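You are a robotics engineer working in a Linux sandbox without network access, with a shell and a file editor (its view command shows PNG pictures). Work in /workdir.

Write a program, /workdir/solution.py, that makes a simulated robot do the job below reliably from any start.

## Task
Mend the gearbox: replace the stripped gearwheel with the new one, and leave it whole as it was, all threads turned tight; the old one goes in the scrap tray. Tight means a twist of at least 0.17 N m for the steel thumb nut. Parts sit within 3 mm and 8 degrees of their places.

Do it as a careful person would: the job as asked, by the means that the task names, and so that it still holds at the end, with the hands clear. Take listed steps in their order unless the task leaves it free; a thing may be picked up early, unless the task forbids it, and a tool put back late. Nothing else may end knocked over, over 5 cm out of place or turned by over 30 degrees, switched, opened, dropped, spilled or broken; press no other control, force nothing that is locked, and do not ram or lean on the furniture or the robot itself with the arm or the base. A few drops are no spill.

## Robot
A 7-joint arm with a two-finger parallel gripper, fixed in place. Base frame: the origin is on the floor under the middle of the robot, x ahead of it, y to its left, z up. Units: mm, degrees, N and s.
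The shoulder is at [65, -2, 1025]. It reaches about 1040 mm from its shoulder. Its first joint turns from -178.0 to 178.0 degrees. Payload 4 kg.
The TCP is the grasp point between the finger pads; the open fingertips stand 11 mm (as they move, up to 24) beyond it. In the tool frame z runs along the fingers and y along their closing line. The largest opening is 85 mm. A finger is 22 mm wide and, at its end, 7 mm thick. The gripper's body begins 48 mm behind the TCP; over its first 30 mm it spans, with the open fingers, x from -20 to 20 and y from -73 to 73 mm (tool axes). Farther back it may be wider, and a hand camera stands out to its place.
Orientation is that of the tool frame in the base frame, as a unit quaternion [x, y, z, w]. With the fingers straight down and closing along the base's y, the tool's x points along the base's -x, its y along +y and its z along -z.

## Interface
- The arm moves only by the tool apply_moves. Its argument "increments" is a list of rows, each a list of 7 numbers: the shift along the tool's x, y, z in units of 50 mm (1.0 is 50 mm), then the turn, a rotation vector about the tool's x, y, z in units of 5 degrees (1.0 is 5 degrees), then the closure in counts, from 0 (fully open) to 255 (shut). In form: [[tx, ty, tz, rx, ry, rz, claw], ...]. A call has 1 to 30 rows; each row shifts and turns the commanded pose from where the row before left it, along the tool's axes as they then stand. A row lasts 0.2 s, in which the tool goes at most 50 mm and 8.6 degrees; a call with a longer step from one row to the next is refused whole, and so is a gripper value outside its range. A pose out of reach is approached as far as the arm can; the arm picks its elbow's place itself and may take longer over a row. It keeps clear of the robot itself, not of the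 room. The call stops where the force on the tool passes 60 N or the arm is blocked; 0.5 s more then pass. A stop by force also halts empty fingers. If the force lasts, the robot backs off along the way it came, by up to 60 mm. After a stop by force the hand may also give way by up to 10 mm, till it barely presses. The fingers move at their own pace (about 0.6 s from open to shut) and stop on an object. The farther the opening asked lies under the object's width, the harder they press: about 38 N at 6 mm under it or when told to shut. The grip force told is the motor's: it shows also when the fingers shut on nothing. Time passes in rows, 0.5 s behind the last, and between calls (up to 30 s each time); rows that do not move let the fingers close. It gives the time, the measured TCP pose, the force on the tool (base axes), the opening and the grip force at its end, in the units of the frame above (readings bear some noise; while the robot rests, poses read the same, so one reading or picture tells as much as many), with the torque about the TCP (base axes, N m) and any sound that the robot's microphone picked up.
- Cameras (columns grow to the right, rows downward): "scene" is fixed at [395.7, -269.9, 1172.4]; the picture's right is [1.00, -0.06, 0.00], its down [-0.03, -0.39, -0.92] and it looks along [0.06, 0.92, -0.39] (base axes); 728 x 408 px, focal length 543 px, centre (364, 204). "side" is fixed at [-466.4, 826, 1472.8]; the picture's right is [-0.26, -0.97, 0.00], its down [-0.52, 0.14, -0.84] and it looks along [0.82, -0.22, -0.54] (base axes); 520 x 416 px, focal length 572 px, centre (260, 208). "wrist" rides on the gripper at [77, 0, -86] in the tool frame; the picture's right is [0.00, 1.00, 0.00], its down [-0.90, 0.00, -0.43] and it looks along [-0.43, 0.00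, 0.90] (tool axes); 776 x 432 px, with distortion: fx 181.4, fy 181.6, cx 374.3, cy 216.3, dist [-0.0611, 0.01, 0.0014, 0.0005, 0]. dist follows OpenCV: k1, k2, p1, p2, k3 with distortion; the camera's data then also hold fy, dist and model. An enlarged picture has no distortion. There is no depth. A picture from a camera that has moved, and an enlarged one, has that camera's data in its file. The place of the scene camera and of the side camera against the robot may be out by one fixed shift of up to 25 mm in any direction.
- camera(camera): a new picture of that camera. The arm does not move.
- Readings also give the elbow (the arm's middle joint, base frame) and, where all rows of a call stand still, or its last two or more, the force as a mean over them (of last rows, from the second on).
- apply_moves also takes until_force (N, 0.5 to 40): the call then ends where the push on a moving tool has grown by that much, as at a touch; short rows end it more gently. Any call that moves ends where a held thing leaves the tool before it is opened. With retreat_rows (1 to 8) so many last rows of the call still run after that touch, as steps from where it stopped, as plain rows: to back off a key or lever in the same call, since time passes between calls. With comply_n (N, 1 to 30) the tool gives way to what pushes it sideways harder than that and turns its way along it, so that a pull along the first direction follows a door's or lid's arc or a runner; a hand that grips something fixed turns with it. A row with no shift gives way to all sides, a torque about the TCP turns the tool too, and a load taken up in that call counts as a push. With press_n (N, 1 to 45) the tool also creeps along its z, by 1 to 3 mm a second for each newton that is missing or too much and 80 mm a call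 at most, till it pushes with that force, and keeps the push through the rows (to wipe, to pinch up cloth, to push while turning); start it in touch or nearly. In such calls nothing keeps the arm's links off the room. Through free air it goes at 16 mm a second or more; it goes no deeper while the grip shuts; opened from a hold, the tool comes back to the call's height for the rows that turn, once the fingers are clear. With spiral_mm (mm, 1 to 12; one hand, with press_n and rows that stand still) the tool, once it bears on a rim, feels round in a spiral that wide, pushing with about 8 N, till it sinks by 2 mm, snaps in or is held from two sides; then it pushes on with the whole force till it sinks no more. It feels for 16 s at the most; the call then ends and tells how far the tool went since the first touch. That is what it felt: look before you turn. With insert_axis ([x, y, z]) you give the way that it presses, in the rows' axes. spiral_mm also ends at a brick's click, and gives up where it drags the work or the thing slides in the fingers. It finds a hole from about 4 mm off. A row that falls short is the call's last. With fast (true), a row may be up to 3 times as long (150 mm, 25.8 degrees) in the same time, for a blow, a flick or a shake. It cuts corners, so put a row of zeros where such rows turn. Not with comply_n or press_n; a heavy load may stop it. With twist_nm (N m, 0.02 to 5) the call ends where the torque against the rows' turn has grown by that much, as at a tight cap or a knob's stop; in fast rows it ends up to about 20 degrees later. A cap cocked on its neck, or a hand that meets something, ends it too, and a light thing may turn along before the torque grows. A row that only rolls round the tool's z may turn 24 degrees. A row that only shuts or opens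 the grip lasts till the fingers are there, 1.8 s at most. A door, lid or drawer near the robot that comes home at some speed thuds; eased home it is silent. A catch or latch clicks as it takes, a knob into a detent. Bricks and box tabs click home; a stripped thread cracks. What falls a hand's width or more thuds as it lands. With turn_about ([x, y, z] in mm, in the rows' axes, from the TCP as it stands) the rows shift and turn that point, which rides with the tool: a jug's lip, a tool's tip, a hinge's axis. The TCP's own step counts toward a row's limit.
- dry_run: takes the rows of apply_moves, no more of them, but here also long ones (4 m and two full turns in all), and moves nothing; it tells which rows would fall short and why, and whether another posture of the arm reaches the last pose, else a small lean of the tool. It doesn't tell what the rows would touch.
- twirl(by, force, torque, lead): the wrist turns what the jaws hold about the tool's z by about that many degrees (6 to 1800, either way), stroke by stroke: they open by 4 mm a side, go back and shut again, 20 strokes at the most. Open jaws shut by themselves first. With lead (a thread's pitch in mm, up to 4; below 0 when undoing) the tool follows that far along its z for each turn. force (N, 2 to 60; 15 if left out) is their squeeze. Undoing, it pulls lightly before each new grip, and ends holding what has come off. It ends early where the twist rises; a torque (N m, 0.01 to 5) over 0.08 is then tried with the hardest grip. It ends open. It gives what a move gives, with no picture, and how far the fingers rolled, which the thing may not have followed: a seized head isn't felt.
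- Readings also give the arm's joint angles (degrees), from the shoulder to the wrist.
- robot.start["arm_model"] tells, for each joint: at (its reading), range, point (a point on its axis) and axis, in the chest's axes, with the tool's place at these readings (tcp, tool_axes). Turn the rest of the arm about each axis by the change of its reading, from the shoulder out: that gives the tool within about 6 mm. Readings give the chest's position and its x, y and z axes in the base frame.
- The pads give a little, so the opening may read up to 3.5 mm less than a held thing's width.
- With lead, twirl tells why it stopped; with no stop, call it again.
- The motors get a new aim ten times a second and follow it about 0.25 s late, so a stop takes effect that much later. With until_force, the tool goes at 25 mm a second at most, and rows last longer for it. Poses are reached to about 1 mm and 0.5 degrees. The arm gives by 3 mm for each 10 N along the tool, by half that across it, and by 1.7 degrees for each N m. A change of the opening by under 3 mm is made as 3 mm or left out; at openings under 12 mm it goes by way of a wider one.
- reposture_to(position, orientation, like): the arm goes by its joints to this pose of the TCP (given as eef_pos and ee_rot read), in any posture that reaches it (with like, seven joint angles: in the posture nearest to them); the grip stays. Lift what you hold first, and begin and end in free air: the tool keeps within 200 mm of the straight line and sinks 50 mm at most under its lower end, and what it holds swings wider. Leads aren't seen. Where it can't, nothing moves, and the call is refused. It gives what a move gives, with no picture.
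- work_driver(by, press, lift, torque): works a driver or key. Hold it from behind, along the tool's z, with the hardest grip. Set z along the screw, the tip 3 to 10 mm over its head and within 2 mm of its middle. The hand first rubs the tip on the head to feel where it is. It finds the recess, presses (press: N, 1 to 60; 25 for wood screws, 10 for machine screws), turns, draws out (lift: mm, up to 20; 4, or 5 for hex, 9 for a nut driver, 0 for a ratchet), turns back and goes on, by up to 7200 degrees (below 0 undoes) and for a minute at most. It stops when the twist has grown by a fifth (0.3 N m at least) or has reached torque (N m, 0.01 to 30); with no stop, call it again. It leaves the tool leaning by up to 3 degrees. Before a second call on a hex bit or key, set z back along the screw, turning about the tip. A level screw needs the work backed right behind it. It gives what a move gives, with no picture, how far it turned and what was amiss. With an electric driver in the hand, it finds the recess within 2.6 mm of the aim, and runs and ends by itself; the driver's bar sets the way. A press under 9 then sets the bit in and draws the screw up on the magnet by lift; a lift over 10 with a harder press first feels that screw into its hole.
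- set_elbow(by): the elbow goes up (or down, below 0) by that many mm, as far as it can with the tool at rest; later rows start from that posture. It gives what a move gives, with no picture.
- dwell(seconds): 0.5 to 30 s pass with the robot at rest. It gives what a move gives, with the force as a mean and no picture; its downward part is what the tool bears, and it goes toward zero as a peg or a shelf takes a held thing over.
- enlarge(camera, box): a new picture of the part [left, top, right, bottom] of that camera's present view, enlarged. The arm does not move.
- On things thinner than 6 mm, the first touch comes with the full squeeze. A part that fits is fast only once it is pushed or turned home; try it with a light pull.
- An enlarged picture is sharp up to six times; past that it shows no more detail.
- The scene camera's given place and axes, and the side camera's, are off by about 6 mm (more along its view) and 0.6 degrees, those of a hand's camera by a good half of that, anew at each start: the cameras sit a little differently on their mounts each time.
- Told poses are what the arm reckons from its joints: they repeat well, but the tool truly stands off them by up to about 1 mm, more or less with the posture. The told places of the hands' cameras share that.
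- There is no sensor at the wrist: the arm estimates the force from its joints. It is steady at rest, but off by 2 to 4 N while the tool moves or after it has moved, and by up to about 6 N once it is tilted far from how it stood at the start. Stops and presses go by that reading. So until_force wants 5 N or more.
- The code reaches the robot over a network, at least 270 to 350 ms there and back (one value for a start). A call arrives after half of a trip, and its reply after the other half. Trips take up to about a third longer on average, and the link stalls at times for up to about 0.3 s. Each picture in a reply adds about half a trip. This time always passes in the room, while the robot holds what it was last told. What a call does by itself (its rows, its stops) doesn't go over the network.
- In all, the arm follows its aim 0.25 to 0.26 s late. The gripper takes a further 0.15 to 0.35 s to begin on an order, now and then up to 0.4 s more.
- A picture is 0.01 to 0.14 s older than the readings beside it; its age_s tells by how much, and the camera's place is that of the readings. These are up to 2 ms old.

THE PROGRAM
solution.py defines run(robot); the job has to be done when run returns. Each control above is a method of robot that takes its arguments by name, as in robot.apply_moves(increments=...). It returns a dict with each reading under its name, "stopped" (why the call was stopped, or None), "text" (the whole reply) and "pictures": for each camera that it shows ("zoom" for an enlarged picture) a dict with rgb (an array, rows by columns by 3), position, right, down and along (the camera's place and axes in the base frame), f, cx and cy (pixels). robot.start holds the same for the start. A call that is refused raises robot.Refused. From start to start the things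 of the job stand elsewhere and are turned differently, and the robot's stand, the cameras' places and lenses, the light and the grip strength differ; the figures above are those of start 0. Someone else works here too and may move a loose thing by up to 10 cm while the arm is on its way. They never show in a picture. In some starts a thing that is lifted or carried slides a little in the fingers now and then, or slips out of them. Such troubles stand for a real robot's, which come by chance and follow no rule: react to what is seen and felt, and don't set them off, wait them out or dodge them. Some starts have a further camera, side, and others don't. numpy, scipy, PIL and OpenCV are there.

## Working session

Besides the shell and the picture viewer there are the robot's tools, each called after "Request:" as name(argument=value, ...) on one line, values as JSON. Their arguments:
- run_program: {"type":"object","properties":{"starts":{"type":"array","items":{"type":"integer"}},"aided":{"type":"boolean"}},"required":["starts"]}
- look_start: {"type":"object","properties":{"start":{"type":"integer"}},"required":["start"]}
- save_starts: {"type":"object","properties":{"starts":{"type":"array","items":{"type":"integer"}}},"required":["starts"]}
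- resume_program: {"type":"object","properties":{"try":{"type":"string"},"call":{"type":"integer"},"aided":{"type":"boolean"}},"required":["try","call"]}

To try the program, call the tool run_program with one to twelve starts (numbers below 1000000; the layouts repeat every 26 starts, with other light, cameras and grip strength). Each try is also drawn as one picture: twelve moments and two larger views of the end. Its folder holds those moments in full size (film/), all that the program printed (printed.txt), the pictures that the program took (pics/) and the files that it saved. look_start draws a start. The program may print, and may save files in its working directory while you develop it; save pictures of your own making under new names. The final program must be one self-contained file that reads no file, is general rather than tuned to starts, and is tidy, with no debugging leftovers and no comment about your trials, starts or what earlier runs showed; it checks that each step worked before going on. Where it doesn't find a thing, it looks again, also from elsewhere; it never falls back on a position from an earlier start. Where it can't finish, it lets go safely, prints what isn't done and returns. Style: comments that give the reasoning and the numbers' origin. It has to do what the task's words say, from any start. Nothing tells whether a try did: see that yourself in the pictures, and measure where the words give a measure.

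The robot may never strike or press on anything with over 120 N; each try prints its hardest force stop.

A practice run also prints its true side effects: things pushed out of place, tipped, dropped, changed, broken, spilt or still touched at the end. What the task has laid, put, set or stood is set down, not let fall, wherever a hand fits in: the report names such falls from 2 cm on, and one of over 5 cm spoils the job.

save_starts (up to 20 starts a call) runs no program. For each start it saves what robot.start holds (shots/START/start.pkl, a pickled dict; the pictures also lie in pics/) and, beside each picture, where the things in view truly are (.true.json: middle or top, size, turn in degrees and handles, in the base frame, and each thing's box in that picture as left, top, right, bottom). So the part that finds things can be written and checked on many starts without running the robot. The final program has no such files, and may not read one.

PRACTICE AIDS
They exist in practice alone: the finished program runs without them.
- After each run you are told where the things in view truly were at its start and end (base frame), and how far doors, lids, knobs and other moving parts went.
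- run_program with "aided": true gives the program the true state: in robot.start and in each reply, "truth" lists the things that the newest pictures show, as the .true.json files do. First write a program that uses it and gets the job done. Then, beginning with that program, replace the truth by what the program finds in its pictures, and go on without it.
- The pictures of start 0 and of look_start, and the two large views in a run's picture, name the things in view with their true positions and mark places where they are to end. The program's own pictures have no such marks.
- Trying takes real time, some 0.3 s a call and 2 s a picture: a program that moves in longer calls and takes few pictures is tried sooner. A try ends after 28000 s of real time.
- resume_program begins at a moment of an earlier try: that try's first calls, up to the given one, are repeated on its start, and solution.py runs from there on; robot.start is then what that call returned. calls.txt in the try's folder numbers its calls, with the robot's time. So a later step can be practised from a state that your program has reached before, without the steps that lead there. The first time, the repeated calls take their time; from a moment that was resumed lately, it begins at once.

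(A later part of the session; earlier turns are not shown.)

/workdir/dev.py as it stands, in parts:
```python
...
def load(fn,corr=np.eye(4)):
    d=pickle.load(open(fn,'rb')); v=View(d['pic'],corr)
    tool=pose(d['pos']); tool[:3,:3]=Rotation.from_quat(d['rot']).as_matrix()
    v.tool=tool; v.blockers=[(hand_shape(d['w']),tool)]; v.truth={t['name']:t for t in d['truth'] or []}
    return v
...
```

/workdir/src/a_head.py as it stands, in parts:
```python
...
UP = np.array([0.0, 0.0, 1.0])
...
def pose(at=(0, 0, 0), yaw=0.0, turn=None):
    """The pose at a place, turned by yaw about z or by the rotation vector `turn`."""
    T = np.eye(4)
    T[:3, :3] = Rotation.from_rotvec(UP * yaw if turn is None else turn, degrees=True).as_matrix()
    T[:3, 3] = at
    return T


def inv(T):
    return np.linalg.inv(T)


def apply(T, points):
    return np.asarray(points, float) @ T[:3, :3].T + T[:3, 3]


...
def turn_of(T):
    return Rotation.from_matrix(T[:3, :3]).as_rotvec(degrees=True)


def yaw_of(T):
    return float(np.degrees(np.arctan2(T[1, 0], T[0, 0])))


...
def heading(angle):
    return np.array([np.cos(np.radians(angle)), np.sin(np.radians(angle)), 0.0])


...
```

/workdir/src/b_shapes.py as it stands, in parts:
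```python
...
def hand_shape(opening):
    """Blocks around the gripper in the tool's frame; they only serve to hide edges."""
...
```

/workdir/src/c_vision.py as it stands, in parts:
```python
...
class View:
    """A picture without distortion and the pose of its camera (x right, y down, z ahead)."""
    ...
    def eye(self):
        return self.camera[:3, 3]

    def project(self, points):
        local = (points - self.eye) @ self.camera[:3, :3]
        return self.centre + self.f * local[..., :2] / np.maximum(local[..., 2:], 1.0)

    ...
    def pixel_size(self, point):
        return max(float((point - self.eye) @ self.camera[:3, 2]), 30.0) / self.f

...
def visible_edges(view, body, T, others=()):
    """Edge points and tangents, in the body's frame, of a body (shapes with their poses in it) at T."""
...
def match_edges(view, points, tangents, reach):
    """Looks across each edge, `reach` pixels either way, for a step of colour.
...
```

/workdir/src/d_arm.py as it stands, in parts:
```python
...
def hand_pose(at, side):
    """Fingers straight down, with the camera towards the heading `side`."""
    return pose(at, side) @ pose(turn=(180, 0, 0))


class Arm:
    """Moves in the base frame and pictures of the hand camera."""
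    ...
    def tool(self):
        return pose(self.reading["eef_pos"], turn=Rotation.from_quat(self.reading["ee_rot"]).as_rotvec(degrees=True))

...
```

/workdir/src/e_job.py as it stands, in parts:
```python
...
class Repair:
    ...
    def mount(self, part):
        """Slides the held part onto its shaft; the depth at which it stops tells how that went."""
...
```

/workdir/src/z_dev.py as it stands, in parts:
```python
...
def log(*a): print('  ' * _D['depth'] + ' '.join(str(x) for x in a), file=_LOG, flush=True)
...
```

Request:
run_program(starts=[0,5,19], aided=true)

```text
start 0: the program ran to its end; ended at 665 s after 280 calls; force stops 0; side effects: none; picture: runs/011_start0/film.png
truly, at the start (base frame, mm): drive pinion middle [499.0, 502.0, 778.0], turned -45.0 degrees; gearwheel middle [631.0, 233.0, 750.0], turned -46.0 degrees; output gear middle [559.0, 442.0, 778.0], turned -45.0 degrees; gear bridge middle [529.0, 472.0, 790.0], turned -45.0 degrees; crank wheel middle [499.0, 502.0, 812.0], turned -45.0 degrees; steel thumb nut middle [462.0, 540.0, 796.0], turned -45.0 degrees; steel thumb nut middle [596.0, 405.0, 796.0], turned -45.0 degrees; stripped gearwheel middle [530.0, 474.0, 762.0], turned -45.0 degrees; scrap top [347.0, 672.0, 744.0], turned -24.0 degrees; scrap tray middle [347.0, 672.0, 754.0], turned -24.0 degrees; roller cheek middle [125.0, 748.0, 750.0], turned -32.0 degrees
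truly, at the end (base frame, mm): drive pinion middle [499.0, 503.0, 778.0], turned -45.0 degrees; gearwheel middle [631.0, 233.0, 750.0], turned -46.0 degrees; shaft spacer middle [559.0, 443.0, 757.0], turned -45.0 degrees; shaft spacer middle [467.0, 405.0, 745.0], turned -46.0 degrees; output gear middle [501.0, 368.0, 756.0], turned -46.0 degrees; gear bridge middle [413.0, 353.0, 746.0], turned -46.0 degrees; crank wheel middle [423.0, 427.0, 760.0], turned -45.0 degrees; steel thumb nut middle [416.0, 586.0, 747.0], turned 166.0 degrees; steel thumb nut middle [643.0, 357.0, 747.0], turned 104.0 degrees; stripped gearwheel middle [348.0, 675.0, 754.0], turned -46.0 degrees; scrap top [347.0, 672.0, 744.0], turned -24.0 degrees; scrap tray middle [347.0, 672.0, 754.0], turned -24.0 degrees; roller cheek middle [125.0, 748.0, 750.0], turned -32.0 degrees; gearbox base middle [529.0, 473.0, 769.0], turned -45.0 degrees; gearbox leaflet middle [695.0, 758.0, 873.0], turned -63.0 degrees; yellow t-shirt middle [356.0, 1029.0, 775.0], its own corners (two of the hem, then the upper outer ends) [[331.0, 969.0, 741.0], [333.0, 1039.0, 741.0], [438.0, 1096.0, 741.0], [400.0, 1019.0, 741.0]], the middle of its top edge [382.0, 1025.0, 817.0], 17% lying open
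bs(by) / step), **stops)
           ~~~~~~~~~~~^^^^^^^^^^^^^^^^^^^^^^^^^^^^^^^^^^^^^^^^^^^^^^^^^^^^^^^^^^^^^^^^^^^^^^^^^
  File "solution.py", line 628, in follow
    raise Mishap(f"the arm did not get there ({stopped or 'out of reach'})")
<run_path>.Mishap: the arm did not get there (out of reach)

start 5: the program ran to its end; ended at 993 s after 445 calls; force stops 0; side effects: none; picture: runs/011_start5/film.png
truly, at the start (base frame, mm): drive pinion middle [499.0, 432.0, 778.0], turned -45.0 degrees; gearwheel middle [528.0, 226.0, 750.0], turned -155.0 degrees; output gear middle [559.0, 372.0, 778.0], turned -45.0 degrees; gear bridge middle [529.0, 402.0, 790.0], turned -45.0 degrees; crank wheel middle [499.0, 432.0, 812.0], turned -45.0 degrees; steel thumb nut middle [462.0, 469.0, 796.0], turned -45.0 degrees; steel thumb nut middle [596.0, 334.0, 796.0], turned -45.0 degrees; stripped gearwheel middle [530.0, 403.0, 762.0], turned -45.0 degrees; scrap top [312.0, 564.0, 744.0], turned -23.0 degrees; gearbox base middle [529.0, 402.0, 769.0], turned -45.0 degrees
truly, at the end (base frame, mm): drive pinion middle [500.0, 432.0, 778.0], turned -44.0 degrees; gearwheel middle [530.0, 401.0, 762.0], turned -44.0 degrees; output gear middle [560.0, 372.0, 778.0], turned -45.0 degrees; gear bridge middle [529.0, 401.0, 790.0], turned -45.0 degrees; crank wheel middle [422.0, 353.0, 760.0], turned -43.0 degrees; steel thumb nut middle [415.0, 500.0, 747.0], turned -46.0 degrees; steel thumb nut middle [596.0, 334.0, 796.0], turned 126.0 degrees; stripped gearwheel middle [313.0, 566.0, 754.0], turned -45.0 degrees; scrap top [312.0, 564.0, 744.0], turned -23.0 degrees; scrap tray middle [312.0, 564.0, 754.0], turned -23.0 degrees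; gearbox base middle [529.0, 401.0, 769.0], turned -45.0 degrees; roller cheek middle [125.0, 677.0, 750.0], turned -32.0 degrees; gearbox leaflet middle [728.0, 694.0, 873.0], turned -54.0 degrees
*stops)
           ~~~~~~~~~~~^^^^^^^^^^^^^^^^^^^^^^^^^^^^^^^^^^^^^^^^^^^^^^^^^^^^^^^^^^^^^^^^^^^^^^^^^^^^^^^^^^^^^^^^^^
  File "solution.py", line 628, in follow
    raise Mishap(f"the arm did not get there ({stopped or 'out of reach'})")
<run_path>.Mishap: the arm did not get there (out of reach)

start 19: the program ran to its end; ended at 904 s after 458 calls; force stops 0; side effects: none; picture: runs/011_start19/film.png
truly, at the start (base frame, mm): drive pinion middle [534.0, 467.0, 778.0], turned -45.0 degrees; gearwheel middle [751.0, 251.0, 750.0], turned 87.0 degrees; output gear middle [594.0, 407.0, 778.0], turned -45.0 degrees; gear bridge middle [564.0, 437.0, 790.0], turned -45.0 degrees; crank wheel middle [534.0, 467.0, 812.0], turned -45.0 degrees; steel thumb nut middle [497.0, 504.0, 796.0], turned -45.0 degrees; steel thumb nut middle [631.0, 370.0, 796.0], turned -45.0 degrees; stripped gearwheel middle [566.0, 439.0, 762.0], turned -45.0 degrees; scrap top [332.0, 560.0, 744.0], turned -14.0 degrees
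truly, at the end (base frame, mm): drive pinion middle [534.0, 467.0, 778.0], turned -45.0 degrees; gearwheel middle [565.0, 437.0, 762.0], turned 135.0 degrees; output gear middle [595.0, 407.0, 778.0], turned -45.0 degrees; gear bridge middle [565.0, 437.0, 790.0], turned -45.0 degrees; crank wheel middle [457.0, 391.0, 760.0], turned -43.0 degrees; steel thumb nut middle [449.0, 536.0, 747.0], turned -45.0 degrees; steel thumb nut middle [683.0, 325.0, 747.0], turned 97.0 degrees; stripped gearwheel middle [334.0, 561.0, 754.0], turned -45.0 degrees; scrap top [332.0, 560.0, 744.0], turned -14.0 degrees; gearbox base middle [565.0, 437.0, 769.0], turned -45.0 degrees; gearbox leaflet middle [754.0, 633.0, 873.0], turned -65.0 degrees; scrap tray middle [332.0, 560.0, 754.0], turned -14.0 degrees
shifted(start, s * by * UP), 1 + int(abs(by) / step), **stops)
           ~~~~~~~~~~~^^^^^^^^^^^^^^^^^^^^^^^^^^^^^^^^^^^^^^^^^^^^^^^^^^^^^^^^^^^^^^^^^^^^^^^^^
  File "solution.py", line 626, in follow
    raise Mishap("it slipped out of the fingers")
<run_path>.Mishap: it slipped out of the fingers
```

```bash
cd /workdir && cat > lg.sh <<'E'
#!/bin/bash
# lg.sh RUNDIR FROM TO : compact log between call numbers
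awk -v a=$2 -v b=$3 '{ if (match($0,/^ *#[0-9]+/)) { n=$1; sub("#","",n); n+=0 } if (n>=a && n<=b) print }' runs/$1/log.txt | grep -v -E "^ *#[0-9]+ picture|^ *File|^ *~|^ *\^|Traceback" | sed -E 's/^ +//; s/ +/ /g; s/\[rt [0-9]+\]//; s/cpu[0-9.]+//; s/\[[-0-9. ]+\] y[-0-9.]+ (t[0-9.]+ box)/\1/; s/the force on the tool changed by as much as was asked.*/force/; s/\{.until_force.: ([0-9]+)\}/uf\1/' | cut -c1-${4:-260}
E
chmod +x lg.sh; ./lg.sh 011_start0 277 280 | head -12; echo; ./lg.sh 011_start5 379 445 | grep -v "^[a-z]"| grep -v -E "n1 d\[-?0\. -?0\. -?0\.8?3?\] r-?0.0"; tail -30 runs/011_start5/log.txt | grep "rt " | tail -1
```

```text
#277 t658.8 n14 d[ 7.48 18.55 64.47] r-0.0 uf10 pos [346.7, 673.4, 786.4] F [-0.6, -1.1, 0.9] Tz 0.09 w 28.4 36.2 j7 67.2 
#278 t661.8 n10 d[ 0. 0. 14.] r-0.0 uf6 pos [346.8, 673.1, 778.6] F [-2.0, -1.0, 1.3] Tz 0.01 w 28.4 36.5 j7 66.6 stopped in row 10: force
> release 
#279 t663.3 n1 d[0. 0. 0.] r-0.0 pos [346.8, 673.3, 778.5] F [-2.0, -0.7, 0.5] Tz 0.0 w 40.0 0.1 j7 66.6 
> find stripped gearwheel 
#280 t665.0 n5 d[ 0. 0. -61.67] r-0.0 pos [345.9, 671.9, 814.8] F [-0.6, -0.8, -0.3] Tz -0.05 w 40.0 0.0 j7 67.2 
!! Mishap the arm did not get there (out of reach)
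try: _run(_Robot(robot))
Repair(robot).run()
self.shift(self.old, self.scrap)
try: r = fn(self, *a, **k)
self.find(part)

#379 t809.4 n1 d[-0.33 0.15 0.3 ] r0.1 uf10 pos [632.7, 284.4, 767.7] F [-1.9, 1.0, 3.1] Tz 0.27 w 35.1 0.1 j7 97.6 
< eased [-0.45 -0.05 0.8 ] [ 0.14 0.08 -0.31]
TRUE steel thumb nut (632.0, 285.0, 747.0) 135.0 1 [740.0, 754.0]
= search 0.77 n162 t0.0 box[155.17 -8.8 -0.08] y-30.8 
#382 t816.4 n16 d[ 0.16 0.05 -75.75] r-0.0 uf12 pos [633.0, 284.2, 842.8] F [-0.1, 2.1, 1.6] Tz 0.1 w 23.1 41.8 j7 99.6 
< grip [-0.18 -0.92 27. ] axis [ 0.14 0.08 -57.3 ] yaw -134.97
> mount thumb nut at the output end 
#383 t818.1 n4 d[57.96 10.64 0.14] r29.5 pos [596.5, 331.0, 842.7] F [-2.2, 0.6, 2.4] Tz 0.01 w 23.1 41.8 j7 65.4 
> check_grip 
TRUE steel thumb nut (596.0, 332.0, 823.0) 106.0 1 [815.0, 830.0]
= refine 0.93 n166 t0.2 box[95.94 -1.74 75.72] y-60.0 
= search 0.92 n166 t1.4 box[96.01 -1.74 76.11] y-59.7 
< grip [-0.09 -1.07 27. ] axis [ 0.14 0.08 -57.3 ] yaw -135.03
> sight_gearbox 
= search 0.87 n1386 t0.0 box[-0.05 -0.11 -0.12] y0.0 
= refine 0.87 n1399 t0.0 box[-0.05 -0.11 -0.12] y0.0 
> ease_onto t179.8 box[94.71 0.99 86.5 ] y-165.0 
#386 t821.6 n4 d[ 0.42 -0.04 9.28] r-29.9 uf10 pos [595.9, 331.7, 833.1] F [-2.5, 0.0, 2.8] Tz 0.2 w 23.1 42.2 j7 93.1 
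#387 t822.7 n1 d[0.06 1.27 2.5 ] r-0.2 uf10 pos [596.1, 333.0, 830.8] F [-0.1, 0.9, 1.8] Tz 0.25 w 23.1 42.1 j7 93.4 
#388 t823.8 n1 d[-0.32 0.28 2. ] r0.2 uf10 pos [597.5, 332.4, 828.4] F [-1.8, 1.2, 1.7] Tz 0.17 w 23.1 42.2 j7 93.5 
#389 t825.0 n1 d[0.89 0.14 1.3 ] r0.1 uf10 pos [596.5, 333.9, 827.7] F [-0.6, 2.7, 0.9] Tz 0.14 w 23.1 41.7 j7 93.3 
#390 t826.1 n1 d[-0.4 -0.49 0.6 ] r-0.2 uf10 pos [596.3, 332.5, 826.9] F [-0.9, 1.1, 3.0] Tz 0.11 w 23.1 41.3 j7 93.3 
#391 t827.2 n1 d[0.02 0.55 0.3 ] r-0.3 uf10 pos [595.9, 332.7, 826.5] F [-1.8, 0.8, 1.9] Tz 0.27 w 23.1 41.7 j7 93.3 
#392 t828.3 n1 d[-0.34 0.57 0.3 ] r0.2 uf10 pos [596.5, 333.7, 826.4] F [0.1, 1.8, 2.2] Tz 0.21 w 23.1 42.0 j7 93.3 
< eased [-0.12 0.59 0.04] [-0.06 -0.22 0.13]
#393 t830.5 n10 d[-0.05 0.01 14.5 ] r0.0 uf6 pos [597.4, 333.5, 821.6] F [-1.9, 0.0, 2.8] Tz 0.46 w 23.1 40.9 j7 93.7 stopped in row 6: force
> screw_down thumb nut at the output end 
#394 t831.6 n1 d[-0. 0. 1.2] r0.0 pos [597.4, 333.5, 821.6] F [-2.5, -0.5, 4.6] Tz 0.46 w 23.1 41.8 j7 93.7 
#395 t836.6 n12 d[-0. -0. 0.] r270.0 {'twist_nm': 0.4} pos [597.2, 334.3, 820.9] F [-0.9, 2.6, 3.5] Tz 0.23 w 23.1 41.9 j7 -125.2 
#398 t845.0 n13 d[-0. 0. 0.] r-300.0 pos [597.3, 334.2, 819.9] F [-1.0, 0.4, 3.6] Tz 0.1 w 31.2 0.1 j7 123.8 
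#399 t847.0 n1 d[ 0. -0. 0.] r-0.0 pos [597.0, 334.0, 819.5] F [-0.3, 1.0, 1.5] Tz 0.07 w 23.1 41.4 j7 123.6 
#400 t854.5 n13 d[0. 0. 0.] r300.0 {'twist_nm': 0.4} pos [596.9, 333.8, 818.7] F [-0.5, -0.3, 2.3] Tz 0.03 w 23.1 41.5 j7 -123.4 
#403 t863.0 n13 d[-0. 0. 0.] r-300.0 pos [597.7, 332.9, 818.9] F [-0.4, 1.8, 2.1] Tz 0.02 w 30.9 0.0 j7 123.6 
#404 t864.5 n1 d[ 0. -0. 0.] r-0.0 pos [597.3, 333.6, 818.7] F [-1.6, 0.1, 2.6] Tz 0.12 w 23.1 41.4 j7 123.2 
#405 t871.5 n13 d[0. 0. 0.] r300.0 {'twist_nm': 0.4} pos [596.9, 334.1, 817.7] F [0.8, 1.3, -0.4] Tz 0.05 w 23.1 41.6 j7 -125.9 
#408 t880.5 n13 d[-0. -0. 0.] r-300.0 pos [597.8, 333.9, 818.3] F [0.3, 2.8, 1.6] Tz 0.21 w 30.9 0.1 j7 124.0 
#409 t882.7 n1 d[ 0. -0. 0.] r-0.0 pos [597.2, 333.7, 817.6] F [-1.1, 2.0, 2.6] Tz 0.07 w 23.1 41.4 j7 123.8 
#410 t890.4 n13 d[-0. -0. 0.] r300.0 {'twist_nm': 0.4} pos [596.9, 333.8, 816.5] F [-0.9, 0.5, 1.3] Tz 0.22 w 23.1 41.9 j7 -122.8 
#413 t899.1 n13 d[ 0. -0. 0.] r-300.0 pos [597.4, 333.3, 816.9] F [-0.6, 1.2, 2.6] Tz 0.09 w 30.9 0.0 j7 119.5 
#414 t901.2 n1 d[ 0. -0. 0.] r-0.0 pos [597.0, 333.3, 816.7] F [-0.4, 1.1, 2.3] Tz 0.08 w 23.1 41.5 j7 119.5 
#415 t906.8 n13 d[ 0. -0. 0.] r300.0 {'twist_nm': 0.4} pos [597.0, 333.8, 815.9] F [-1.3, -2.7, 1.5] Tz -0.01 w 23.1 41.9 j7 -124.5 
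#418 t914.9 n13 d[0. 0. 0.] r-300.0 pos [597.3, 334.2, 816.8] F [-0.8, 0.9, 1.1] Tz 0.13 w 30.9 0.1 j7 123.1 
#419 t917.0 n1 d[ 0. -0. 0.] r-0.0 pos [597.2, 333.7, 816.4] F [-1.7, 1.1, 1.8] Tz 0.12 w 23.1 41.3 j7 123.0 
#420 t923.3 n13 d[-0. 0. 0.] r300.0 {'twist_nm': 0.4} pos [597.1, 334.1, 815.4] F [-0.4, 1.1, 1.5] Tz 0.19 w 23.1 41.4 j7 -125.1 
#423 t931.3 n13 d[-0. 0. 0.] r-300.0 pos [598.0, 333.6, 815.7] F [-1.4, 2.4, 2.2] Tz 0.15 w 30.9 0.0 j7 120.5 
#424 t933.3 n1 d[ 0. -0. 0.] r-0.0 pos [597.6, 333.8, 815.5] F [-0.2, 2.1, 2.2] Tz 0.2 w 23.1 42.2 j7 120.3 
#425 t935.5 n5 d[-0. -0. 0.] r102.0 {'twist_nm': 0.4} pos [597.1, 333.3, 815.2] F [-1.8, -1.6, 2.8] Tz 0.05 w 23.1 42.2 j7 54.2 
#426 t946.4 n30 d[-0. 0. 0.] r118.8 {'twist_nm': 0.3} pos [596.6, 334.1, 814.7] F [-3.5, 0.6, 2.0] Tz 0.19 w 23.1 41.0 j7 -52.3 
#427 t952.0 n20 d[-0. 0. 0.] r79.2 {'twist_nm': 0.3} pos [597.0, 334.2, 814.6] F [-1.0, 2.0, 2.8] Tz 0.23 w 23.1 41.7 j7 -125.6 
#430 t961.0 n13 d[0. 0. 0.] r-300.0 pos [598.0, 333.6, 814.8] F [-1.2, 0.7, 1.2] Tz 0.14 w 31.2 0.1 j7 124.3 
#431 t962.5 n1 d[ 0. -0. 0.] r-0.0 pos [597.1, 333.6, 814.7] F [-1.5, 0.8, 1.8] Tz 0.17 w 23.1 41.9 j7 124.1 
#432 t969.5 n30 d[ 0. -0. 0.] r118.4 {'twist_nm': 0.3} pos [596.7, 333.4, 814.3] F [-0.6, 0.0, 1.8] Tz 0.03 w 23.1 41.0 j7 32.8 stopped in row 27: the torque grew by the amount asked; the commanded pose is now the measured one
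> release 
> find thumb nut at the output end 
#434 t972.4 n2 d[ 0.01 -0.1 -24.98] r-0.0 pos [596.8, 333.6, 839.8] F [-2.2, 1.7, 2.0] Tz 0.16 w 34.8 0.0 j7 34.1 
#435 t974.8 n7 d[-1.02 -2.5 0. ] r-54.3 pos [594.3, 331.7, 839.1] F [-0.9, 1.1, 2.3] Tz 0.09 w 34.8 0.1 j7 83.7 
> sight_gearbox 
TRUE drive pinion (500.0, 432.0, 778.0) -44.0 0 [752.0, 804.0]
TRUE gearwheel (530.0, 401.0, 762.0) -44.0 0 [752.0, 773.0]
TRUE output gear (560.0, 372.0, 778.0) -45.0 0 [762.0, 794.0]
TRUE steel thumb nut (596.0, 334.0, 796.0) 126.0 0 [789.0, 803.0]
= search 0.75 n1274 t0.0 box[0.22 0.81 0.14] y-0.2 
= refine 0.75 n1273 t0.0 box[0.23 0.81 0.15] y-0.2 
> sight_on_shaft thumb nut at the output end 
= search 0.94 n198 t0.0 box[94.79 0.24 49.37] y-9.0 
< sight_on_shaft True
> shift thumb nut at the crank end mount 
> find thumb nut at the crank end 
#438 t982.1 n22 d[ 3.97 -155.38 -0.15] r180.2 pos [412.8, 494.4, 838.4] F [0.0, 2.1, 0.9] Tz 0.3 w 34.8 0.0 j7 -100.1 
> sight_loose thumb nut at the crank end t0.0 box[-150.36 -11.59 -0.11] y120.6 12 
= search 0.88 n204 t0.0 box[-150.18 -11.52 -0.11] y119.9 
< sight_loose True
> pick thumb nut at the crank end 
> grasp_pose thumb nut at the crank end 
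< grasp_pose t180.0 box[-150.18 -11.52 26.89] y14.9
#440 t984.3 n2 d[ 0.19 -0.06 0. ] r-14.9 pos [412.8, 494.6, 838.8] F [-0.3, 0.2, 2.2] Tz 0.12 w 35.1 0.1 j7 -87.1 
> ease_onto t180.0 box[-150.18 -11.52 26.89] y14.9 
#441 t988.2 n14 d[-0. -0. 65.77] r-0.0 uf10 pos [413.5, 494.1, 773.0] F [0.4, 0.4, 3.0] Tz 0.13 w 34.8 0.1 j7 -87.1 
#442 t989.3 n1 d[-0.17 -3.68 2.5 ] r0.5 uf10 pos [414.6, 497.6, 770.4] F [-0.8, 0.6, 2.3] Tz 0.16 w 34.8 0.0 j7 -87.5 
#443 t990.4 n1 d[ 0.47 -0.82 2. ] r0.0 uf10 pos [415.9, 498.1, 768.4] F [-1.4, 1.2, 2.2] Tz 0.11 w 34.8 0.1 j7 -87.4 
#444 t991.4 n1 d[-0.21 0.05 1.3 ] r0.0 uf10 pos [416.0, 498.1, 767.6] F [-0.8, 1.3, 1.7] Tz 0.29 w 34.8 0.0 j7 -87.4 
#445 t992.5 n1 d[-0.28 0.09 0.6 ] r0.0 uf10 pos [415.0, 497.9, 766.3] F [-0.4, 0.9, 2.6] Tz -0.08 w 34.8 0.0 j7 -87.3 
!! Mishap the arm did not get there (out of reach)
Repair(robot).run()
<run_path>.Mishap: the arm did not get there (out of reach)
```

```bash
cd /workdir && ./lg.sh 011_start19 452 458 | head -16; grep -h -E "eased" runs/011_start5/log.txt | sed -E 's/ +/ /g'; grep -h -E "> mount|< grip" runs/011_start19/log.txt | sed -E 's/ +/ /g'; grep "rt " runs/011_start5/log.txt | tail -1
```

```text
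#452 t896.4 n1 d[1.01 2.56 2.5 ] r-0.1 uf10 pos [679.7, 320.7, 769.7] F [-1.1, -0.8, 0.1] Tz 0.32 w 35.1 0.0 j7 110.0 
#453 t897.5 n1 d[0.03 0.73 2. ] r-0.1 uf10 pos [679.9, 322.3, 768.1] F [0.4, -0.8, 1.1] Tz 0.26 w 35.1 0.0 j7 110.6 
#454 t898.5 n1 d[-0.47 -0.46 1.3 ] r0.0 uf10 pos [680.4, 321.4, 767.0] F [0.5, -1.3, 1.1] Tz 0.26 w 35.1 0.0 j7 110.6 
#455 t899.5 n1 d[ 0.23 -0.04 0.6 ] r0.0 uf10 pos [680.1, 321.4, 765.8] F [0.1, -1.1, 1.1] Tz 0.19 w 35.1 0.1 j7 110.6 
< eased [-0.02 -0.11 -0.5 ] [-0.11 0.03 0.05]
#456 t901.6 n1 d[-0. -0. 0.] r0.0 pos [680.2, 321.4, 765.9] F [0.0, -1.5, 1.0] Tz 0.08 w 23.2 44.8 j7 110.5 
TRUE steel thumb nut (680.0, 321.0, 747.0) 105.0 1 [740.0, 754.0]
= search 0.88 n173 t0.0 box[163.73 -0.57 -0.58] y0.1 
#458 t903.9 n16 d[ -0.04 -0.13 -75.65] r0.0 uf12 pos [680.3, 320.9, 790.1] F [-1.4, -0.9, 0.5] Tz -0.13 w 12.3 0.1 j7 110.9 stopped in row 6: the held thing left the tool; the commanded pose is now the measured one
!! Mishap it slipped out of the fingers
try: _run(_Robot(robot))
Repair(robot).run()
self.shift(part, self.mount)
try: r = fn(self, *a, **k)
self.pick(part)
try: r = fn(self, *a, **k)
 < eased [-0.43 -0.1 0.02] [ 0.11 -0.04 -0.09]
 < eased [-0.18 0.13 1.51] [ 0. -0. 0.09]
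 < eased [-0.15 -0.02 1.68] [-0.1 -0.06 0.01]
 < eased [ 0.49 -0.06 -0.18] [ 0.15 0.06 -0.02]
 < eased [-0.1 0.01 0.47] [ 0.26 0.02 -0.1 ]
 < eased [-0.18 -0.24 0.86] [-0.06 0.15 -0.05]
 < eased [-0.12 0.14 1.56] [-0.15 -0.06 -0.03]
 < eased [-0.25 0.27 -0.35] [ 0.09 0.14 -0.01]
 < eased [-0.05 -0.06 -0.18] [-0.1 0.05 0.11]
 < eased [-0.1 0.95 1. ] [-0.15 -0.06 -0.29]
 < eased [ 0.66 -0.15 -0.34] [-0.06 0.15 -0.06]
 < eased [-0.34 -0.61 -0.2 ] [-0.2 -0.16 -0.22]
 < eased [-0.61 -0.01 -1.39] [-0.34 -0.12 -0.02]
 < eased [0.54 0.59 0.8 ] [-0.26 -0.02 -0.12]
 < eased [ 0.16 -0.13 1.89] [-0. -0. -0.]
 < eased [-0.45 -0.05 0.8 ] [ 0.14 0.08 -0.31]
 < eased [-0.12 0.59 0.04] [-0.06 -0.22 0.13]
 < grip [ 0.13 -0.84 34.67] axis [ -0.26 -0.02 -57.3 ] yaw 2.07
 < grip [-0.87 -0.09 27.19] axis [ 0.02 0.36 -57.3 ] yaw -105.54
 < grip [ 0.09 0.24 26.63] axis [ -0.23 -0.12 -57.3 ] yaw -136.09
 < grip [-0.69 0.51 24.43] axis [ 0.11 -0.04 -57.3 ] yaw 179.93
 < grip [ 0.27 0.79 25.81] axis [ 0.15 0.06 -57.3 ] yaw -179.78
 < grip [-0.96 0.7 36.94] axis [ -0.02 0.26 -57.3 ] yaw -179.87
 < grip [ 0.22 0.83 34.18] axis [ -0.04 -0.11 -57.3 ] yaw 179.97
 < grip [-1.53 0.45 35.04] axis [ 6.15 0.13 -56.97] yaw 143.94
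 > mount new gearwheel [rt 901]
 < grip [-1.16 0.58 35.04] axis [ 6.15 0.12 -56.97] yaw 143.87
 < grip [-2.13 0.99 34.94] axis [ 5.63 0.12 -57.02] yaw 143.78
 < grip [-0.96 0.75 37.3 ] axis [ 0.26 0.02 -57.3 ] yaw 165.18
 > mount output gear [rt 974]
 < grip [-0.88 0.74 37.3 ] axis [ 0.26 0.02 -57.3 ] yaw 165.3
 < grip [-0.22 0.65 26.1 ] axis [ 0. -0. -57.3] yaw -179.8
 > mount spacer [rt 1022]
 < grip [-0.31 1.12 25.67] axis [ -2.35 -0. -57.25] yaw -179.79
 < grip [-0.24 0.72 23.6 ] axis [ 0.11 -0.04 -57.3 ] yaw 0.27
 > mount bridge [rt 1075]
 < grip [-0.55 0.75 23.6 ] axis [ 0.11 -0.04 -57.3 ] yaw 0.15
 < grip [-0.47 0.84 23.6 ] axis [ 0.11 -0.04 -57.3 ] yaw 0.16
 < grip [-0.05 0.73 23.6 ] axis [ 0.11 -0.04 -57.3 ] yaw 0.31
 < grip [-0.39 0.75 23.6 ] axis [ 0.11 -0.04 -57.3 ] yaw 0.28
 < grip [-0.15 0.88 23.6 ] axis [ 0.11 -0.04 -57.3 ] yaw 0.19
    > ease_onto [415.63 498.18 766.9 ] y-30.31 t180.0 box[-150.18  -11.52   26.89] y14.9 [rt 1388]
```

```bash
cd /workdir && for s in 19 5; do echo == $s; ./lg.sh 011_start$s 280 450 | awk '/> mount/{m=1} /> release/{m=0} m' | grep -E "mount|eased|ease_onto|uf6|on_shaft T|^= refine .* n[0-9]{4}" | sed -E 's/ w [0-9.]+ [0-9.]+ j7 [-0-9.]+//; s/ t[0-9.]+ n[0-9]+ d\[[^]]*\] r[-0-9.]+//' | cut -c1-110; done
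```

```text
== 19
> mount new gearwheel 
< sight_on_shaft True
> ease_onto t173.8 box[ 1.72 -2.07 87.46] y143.9 
< eased [0.08 0.06 1.02] [ 0.01 -0.03 -0.11]
#293 uf6 pos [564.7, 435.7, 823.2] F [-0.6, 1.6, 1.6] Tz 0.14 stopped in row 7: force
#296 uf6 pos [565.5, 435.6, 824.1] F [0.2, 1.4, 1.3] Tz -0.16 stopped in row 5: force
< sight_on_shaft True
> ease_onto t174.4 box[ 0.44 -1.63 87.48] y144.0 
< eased [-0.21 -0.51 -0.1 ] [ 0.18 0.35 -0.3 ]
#309 uf6 pos [564.5, 435.8, 786.5] F [-0.8, 1.9, 1.2] Tz 0.17 stopped in row 30: force
> mount output gear 
= refine 0.85 n1456 t0.0 box[ 0.09 -0.01 0.18] y0.0 
< sight_on_shaft True
> ease_onto t179.7 box[41.79 -0.75 85.8 ] y-179.6 
< eased [ 0. -0.23 1.58] [ 0. -0. 0.04]
#336 uf6 pos [594.4, 407.8, 798.7] F [-0.7, -0.5, 3.0] Tz 0.03 stopped in row 22: force
> mount spacer 
= refine 0.88 n1449 t0.0 box[0.02 0.13 0.34] y0.0 
> ease_onto t177.7 box[-1.36 -1.12 78.14] y180.0 
< eased [-0.08 -0.34 0.51] [-0.01 -0.25 0.28]
#365 uf6 pos [563.7, 437.8, 798.0] F [0.7, -0.8, 1.8] Tz 0.22 stopped in row 16: force
> mount bridge 
> ease_onto t179.9 box[-0.51 -0.74 83.1 ] y-179.9 
< eased [-0. 0.05 0.18] [ 0.11 -0.04 -0.2 ]
#394 uf6 pos [564.3, 437.8, 814.8] F [-0.3, -1.2, 2.1] Tz 0.41 stopped in row 10: force
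> ease_onto t179.9 box[-0.42 -0.82 83.1 ] y-179.8 
< eased [ 0.45 0.11 -0.07] [ 0.06 -0.15 0.27]
#406 uf6 pos [564.3, 437.5, 816.3] F [-0.3, -1.1, -0.2] Tz 0.01 stopped in row 10: force
> ease_onto t179.9 box[-0. -0.71 83.1 ] y-179.7 
< eased [0.46 0.09 0.36] [-0.15 -0.06 0.29]
#418 uf6 pos [564.8, 437.7, 813.7] F [1.0, 0.9, -0.1] Tz -0.06 stopped in row 11: force
> ease_onto t179.9 box[-0.34 -0.73 83.1 ] y-179.7 
< eased [-0.52 -0.06 0.61] [0.09 0.21 0.06]
#430 uf6 pos [564.6, 437.6, 814.6] F [-0.7, -1.0, 1.7] Tz 0.15 stopped in row 10: force
> ease_onto t179.9 box[-0.11 -0.86 83.1 ] y-179.8 
< eased [ 0.36 0.19 -0.08] [-0.17 0.19 0.24]
#442 uf6 pos [564.7, 437.4, 806.8] F [-0.8, -0.8, 1.4] Tz 0.07 stopped in row 14: force
== 5
> mount output gear 
= refine 0.84 n1469 t0.0 box[ 0.17 0.09 -0.14] y0.1 
< sight_on_shaft True
> ease_onto t179.8 box[41.72 0.48 85.4 ] y179.7 
< eased [ 0.66 -0.15 -0.34] [-0.06 0.15 -0.06]
#310 uf6 pos [559.4, 370.7, 799.4] F [-0.2, 0.3, 4.0] Tz 0.23 stopped in row 19: force
> mount spacer 
= refine 0.89 n1509 t0.0 box[-0.26 0.02 0.14] y0.0 
> ease_onto t179.9 box[ 0.51 0.29 77.82] y180.0 
< eased [-0.61 -0.01 -1.39] [-0.34 -0.12 -0.02]
#339 uf6 pos [529.6, 399.7, 797.9] F [-0.6, 1.4, 3.5] Tz 0.22 stopped in row 15: force
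> mount bridge 
> ease_onto t179.7 box[ 0.49 1.22 84.4 ] y-180.0 
< eased [ 0.16 -0.13 1.89] [-0. -0. -0.]
#364 uf6 pos [530.9, 399.7, 808.7] F [-1.9, 0.7, 2.5] Tz 0.27 stopped in row 15: force
> mount thumb nut at the output end 
= refine 0.87 n1399 t0.0 box[-0.05 -0.11 -0.12] y0.0 
> ease_onto t179.8 box[94.71 0.99 86.5 ] y-165.0 
< eased [-0.12 0.59 0.04] [-0.06 -0.22 0.13]
#393 uf6 pos [597.4, 333.5, 821.6] F [-1.9, 0.0, 2.8] Tz 0.46 stopped in row 6: force
#432 {'twist_nm': 0.3} pos [596.7, 333.4, 814.3] F [-0.6, 0.0, 1.8] Tz 0.03 stopped in row 27: the torque grew
```

```bash
cd /workdir && cat > off.py <<'E'
import glob,pickle,time,sys
for f in sorted(glob.glob('/workdir/src/[a-y]_*.py')): exec(compile(open(f).read(),f,'exec'))
np.set_printoptions(precision=2,suppress=True,linewidth=180)
class R: start=pickle.load(open('/workdir/shots/0/start.pkl','rb'))
def metas(run): return {m['call']:m for m in pickle.load(open(f'/workdir/runs/{run}/meta.pkl','rb'))}
def restore(run,call):
    m=metas(run)[call]; j=Repair(R); st=m['state']; j.table=st['table']; j.grip=st['grip']
    for p in j.parts:
        p.pose,p.mounted=st['parts'][p.name]
        if p.name==st['held']: j.held=p
    pic=dict(m['pic'],rgb=cv2.imread(f'/workdir/runs/{run}/v{call:04d}.jpg')[:,:,::-1])
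    v=View(pic,m['corr']); v.blockers=[(hand_shape(m['w']),m['tool'])]
    j.arm.correction=m['corr']; j.arm.aim=m['tool']
    j.arm.reading=dict(eef_pos=m['tool'][:3,3],ee_rot=Rotation.from_matrix(m['tool'][:3,:3]).as_quat(),gripper_width=m['w'])
    try: j.arm.tool=m['tool']
    except AttributeError: pass
    j.arm.look=lambda pts: v
    return j,v,m
def draw(v,b,T,others=(),k=1,im=None):
    if im is None: im=cv2.resize(v.rgb[:,:,::-1],None,fx=k,fy=k,interpolation=cv2.INTER_CUBIC)
    p,t=visible_edges(v,b,T,others); w=apply(T,p)
    if len(w)==0: return im
    fine=max(.3/v.pixel_size(w.mean(0)),1.2)
    _,off,found=match_edges(v,w,t@T[:3,:3].T,fine)
    for q,ok in zip(v.project(w),found&(abs(off)<fine)):
        cv2.circle(im,tuple(int(x) for x in np.round(((q+.5)*k-.5)*16)),16,(0,255,0) if ok else (255,0,255),-1,cv2.LINE_AA,4)
    return im
E
python3 - <<'E'
exec(open('/workdir/off.py').read())
for run in ('011_start19','011_start5','011_start0'):
    M=metas(run); X=[]
    for c,m in M.items():
        told=np.eye(4); told[:3,:3]=Rotation.from_matrix(np.array([m['pic'][k] for k in ('right','down','along')]).T).as_matrix(); told[:3,3]=m['pic']['position']
        X.append((c,inv(m['tool'])@told))
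    ref=np.eye(4); ref[:3,3]=np.median([x[:3,3] for c,x in X],0); ref[:3,:3]=Rotation.from_matrix([x[:3,:3] for c,x in X]).mean().as_matrix()
    D=np.array([np.r_[(x@inv(ref))[:3,3],turn_of(x@inv(ref))] for c,x in X])
    print(run,ref[:3,3],turn_of(ref),'std',D.std(0),'max',abs(D).max(0))
    if '19' in run:
        for (c,_),d in zip(X,D):
            if 278<c<302 or 383<c<400: print(c,d)
for s in range(4):
    R.start=pickle.load(open(f'/workdir/shots/{s}/start.pkl','rb')); a=Arm(R); print(a.mount[:3,3],turn_of(a.mount))
E
```

```text
011_start19 [ 76.3    0.42 -86.11] [-20.03 -19.94  88.38] std [0.7  0.46 0.38 0.1  0.1  0.11] max [1.6  1.51 1.09 0.32 0.26 0.26]
284 [ 1.12 -0.09  0.1   0.02  0.15 -0.01]
287 [ 1.26 -0.    0.47 -0.01  0.19 -0.1 ]
288 [ 0.86  0.26  0.62  0.    0.18 -0.05]
289 [ 0.88  0.28  0.52 -0.01  0.18 -0.05]
299 [ 0.58  0.43 -0.24  0.05  0.08 -0.09]
300 [ 0.56  0.42 -0.03  0.07  0.09 -0.1 ]
301 [ 0.56  0.43 -0.14  0.06  0.08 -0.1 ]
385 [ 0.04  0.14 -0.89 -0.15  0.12 -0.08]
386 [-0.18  0.07 -1.09 -0.15  0.12 -0.08]
397 [-0.31  0.12 -0.28 -0.14 -0.03 -0.11]
398 [-0.18  0.12 -0.09 -0.12 -0.03 -0.12]
011_start5 [ 76.32  -0.71 -86.08] [-20.02 -20.    88.48] std [0.53 0.78 0.36 0.08 0.09 0.11] max [1.58 2.23 1.19 0.26 0.21 0.29]
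011_start0 [ 76.7    0.45 -86.24] [-20.03 -19.97  88.32] std [0.73 0.57 0.35 0.06 0.06 0.11] max [1.38 1.61 0.96 0.14 0.15 0.34]
[ 76.3    0.15 -86.3 ] [-19.98 -20.02  88.33]
[ 76.23  -0.35 -86.35] [-20.03 -19.96  88.45]
[ 76.1  -0.1 -85.9] [-19.96 -20.03  88.34]
[ 77.    0.7 -86.1] [-19.94 -19.88  88.4 ]
```

```bash
cd /workdir && python3 - <<'E'
exec(open('/workdir/off.py').read())
for run in ('011_start19','011_start5','011_start0'):
    M=metas(run); A=[];b=[];rows=[];W=[]
    for c,m in M.items():
        T=m['tool']; A.append(np.c_[T[:3,:3],np.eye(3)]); b.append(m['pic']['position']-T[:3,3]); rows.append((c,T))
    x=np.linalg.lstsq(np.vstack(A)[:,:5],np.concatenate(b),rcond=None)[0]; r=(np.concatenate(b)-np.vstack(A)[:,:5]@x).reshape(-1,3)
    print(run,x,r.std(0),abs(r).max(0))
    if '19' in run:
        for (c,T),bb in list(zip(rows,b))[:34]: print(c,T[:3,3].round(),round(yaw_of(T)),bb-T[:3,:3]@[76.4,0,-86.1])
E
```

```text
011_start19 [ 76.81  -0.07 -86.11   0.85  -0.03] [0.29 0.31 0.4 ] [0.86 0.94 1.25]
2 [ 509.  410. 1008.] 42 [ 0.62 -0.01  0.33]
4 [ 476.  349. 1006.] 45 [ 1.46  0.42 -0.5 ]
13 [560. 434. 867.] -109 [ 0.87 -0.69  0.04]
15 [560. 434. 867.] -34 [ 0.77 -0.45  0.26]
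17 [560. 434. 867.] 41 [ 0.8  -0.11  0.93]
19 [561. 434. 868.] 116 [-0.26  0.7  -0.41]
21 [561. 434. 867.] -169 [ 0.39  0.03 -0.2 ]
23 [464. 443. 868.] 70 [0.77 0.3  0.95]
25 [556. 337. 867.] 11 [ 0.62  0.63 -0.16]
27 [472. 345. 999.] 45 [ 1.49  0.57 -0.18]
29 [334. 562. 868.] 135 [0.06 0.36 0.18]
31 [473. 345. 999.] 44 [ 0.9   0.96 -0.11]
33 [727. 242. 867.] 135 [ 0.88  0.51 -0.02]
35 [472. 345. 999.] 45 [ 1.46  0.31 -0.22]
37 [534. 467. 868.] -45 [ 1.6  -0.48 -0.14]
38 [534. 467. 868.] -45 [ 1.6  -0.48 -0.04]
47 [536. 468. 827.] -45 [ 1.21 -0.6   0.14]
55 [458. 392. 839.] -45 [ 0.84 -0.33  0.1 ]
57 [472. 346. 999.] 45 [1.49 0.1  0.02]
59 [498. 505. 840.] -45 [ 0.95 -0.14 -0.34]
60 [498. 505. 840.] -45 [ 0.95 -0.24 -0.44]
106 [497. 504. 824.] -150 [0.25 0.07 0.17]
114 [448. 536. 840.] -45 [ 1.08 -0.27  0.14]
116 [ 472.  345. 1000.] 45 [ 1.19  1.   -0.32]
118 [631. 370. 840.] 135 [ 0.66 -0.02 -0.86]
119 [631. 370. 840.] 135 [ 0.66 -0.02 -0.86]
172 [631. 370. 826.] -180 [ 0.44  0.13 -0.29]
180 [678. 320. 840.] 134 [ 0.34  0.49 -0.44]
182 [472. 345. 999.] 45 [ 1.79 -0.2   0.32]
184 [564. 437. 840.] 135 [ 0.71 -0.1  -0.2 ]
185 [564. 437. 840.] 135 [ 0.51 -0.1  -0.1 ]
195 [565. 438. 808.] 135 [ 0.54 -0.18  0.16]
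203 [562. 294. 840.] 134 [ 0.35  0.14 -0.34]
205 [ 472.  344. 1000.] 45 [1.38 0.42 0.42]
011_start5 [ 76.8    0.   -86.05  -0.2   -0.95] [0.33 0.35 0.37] [0.97 0.83 1.34]
011_start0 [ 76.84  -0.02 -86.19   0.85   0.03] [0.38 0.34 0.36] [0.92 1.32 0.97]
```

```bash
cd /workdir && python3 - <<'E'
exec(open('/workdir/off.py').read())
MOUNT=pose((76.8,0,-86.1),turn=(0,-25.5,0))@pose(yaw=90)
X=[]
for s in range(40):
    R.start=pickle.load(open(f'/workdir/shots/{s}/start.pkl','rb')); a=Arm(R); T=View(R.start['pictures']['wrist']).told@inv(MOUNT)
    X.append(np.r_[T[:3,3]-a.tool[:3,3],turn_of(T@inv(hand_pose((0,0,0),180)))])
X=np.array(X); print(X.mean(0),X.std(0))
U=heading(-45);V=heading(45)
for s in (0,19,15,22,9,5):
    o=[]
    fs=sorted(glob.glob(f'runs/009_start{s}/z0[1-8]*.pkl'))
    for fn,(u,v,z,yaw) in zip(fs,[(0,-130,1000,-135)]+[(0,-10,870,y) for y in (-45,-135,-225,-300)]+[(-70,-77,880,-135),(70,-77,880,-135),(0,-77,860,-135)]):
        d=pickle.load(open(fn,'rb')); B=np.array([t for t in d['truth'] if t['name']=='gear bridge'][0]['centre'])*[1,1,0]
        aim=hand_pose(B+u*U+v*V+z*UP,yaw+180); T=View(d['pic']).told@inv(MOUNT)
        o.append(np.r_[T[:3,3]-aim[:3,3],turn_of(T@inv(aim)),np.array(d['pos'])-aim[:3,3]])
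    o=np.array(o); print(s,'mean',o.mean(0),'std',o.std(0))
    if s in (0,5): print(o)
E
```

```text
[ 0.01  0.08  0.02 -0.02 -0.01 -0.01] [0.63 0.64 0.18 0.09 0.08 0.08]
0 mean [ 1.03  0.02 -0.34 -0.   -0.03 -0.01  0.13 -0.04 -0.22] std [0.32 0.3  0.44 0.08 0.12 0.06 0.32 0.4  0.49]
[[ 1.01  0.36 -0.21  0.02 -0.2   0.1   0.42  0.52  0.  ]
 [ 1.4   0.3  -0.74 -0.08  0.01  0.05  0.17  0.57 -0.2 ]
 [ 1.28 -0.48 -0.71  0.16  0.04 -0.03  0.27 -0.63 -0.8 ]
 [ 0.66 -0.27 -0.63 -0.03  0.01 -0.01  0.07 -0.23 -0.5 ]
 [ 0.45  0.42 -0.86 -0.08 -0.21 -0.06 -0.43  0.17 -0.9 ]
 [ 1.39 -0.11  0.27  0.1   0.17 -0.1   0.14 -0.25  0.7 ]
 [ 1.16 -0.03  0.33 -0.05 -0.01  0.    0.65 -0.26  0.2 ]
 [ 0.87 -0.06 -0.16 -0.06 -0.02  0.01 -0.25 -0.25 -0.3 ]]
19 mean [ 0.53  0.01  0.27  0.04 -0.05  0.13 -0.52 -0.06  0.28] std [0.3  0.22 0.25 0.08 0.11 0.11 0.44 0.34 0.35]
15 mean [ 0.58  0.68  0.61  0.02 -0.05  0.13  0.11  0.09  0.43] std [0.15 0.24 0.46 0.17 0.14 0.17 0.21 0.42 0.55]
22 mean [ 0.1   1.05  1.22  0.07 -0.05  0.09 -0.36  0.31  1.15] std [0.37 0.13 0.43 0.11 0.14 0.17 0.44 0.22 0.39]
9 mean [-0.85 -0.11  0.85  0.15  0.04 -0.04 -0.27  0.36  0.8 ] std [0.19 0.12 0.42 0.11 0.1  0.15 0.26 0.26 0.5 ]
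5 mean [-0.47 -0.81  0.39 -0.1  -0.04  0.11 -0.19  0.16  0.61] std [0.24 0.2  0.44 0.07 0.1  0.13 0.25 0.15 0.56]
[[-0.37 -0.56 -0.49 -0.13 -0.01  0.2  -0.08  0.42 -0.2 ]
 [-0.92 -1.18  0.62 -0.16 -0.07 -0.22 -0.63  0.17  0.7 ]
 [-0.43 -0.72  0.23  0.04 -0.04  0.15 -0.03  0.27  0.6 ]
 [-0.7  -0.74  0.28  0.01 -0.24  0.02 -0.23  0.07  0.  ]
 [-0.16 -1.06  0.43 -0.15 -0.15  0.13  0.07 -0.13  0.3 ]
 [-0.44 -0.84  0.27 -0.13  0.05  0.2  -0.36  0.15  1.5 ]
 [-0.17 -0.75  1.19 -0.14  0.06  0.19  0.15  0.14  1.4 ]
 [-0.55 -0.62  0.56 -0.12  0.05  0.18 -0.45  0.15  0.6 ]]
```

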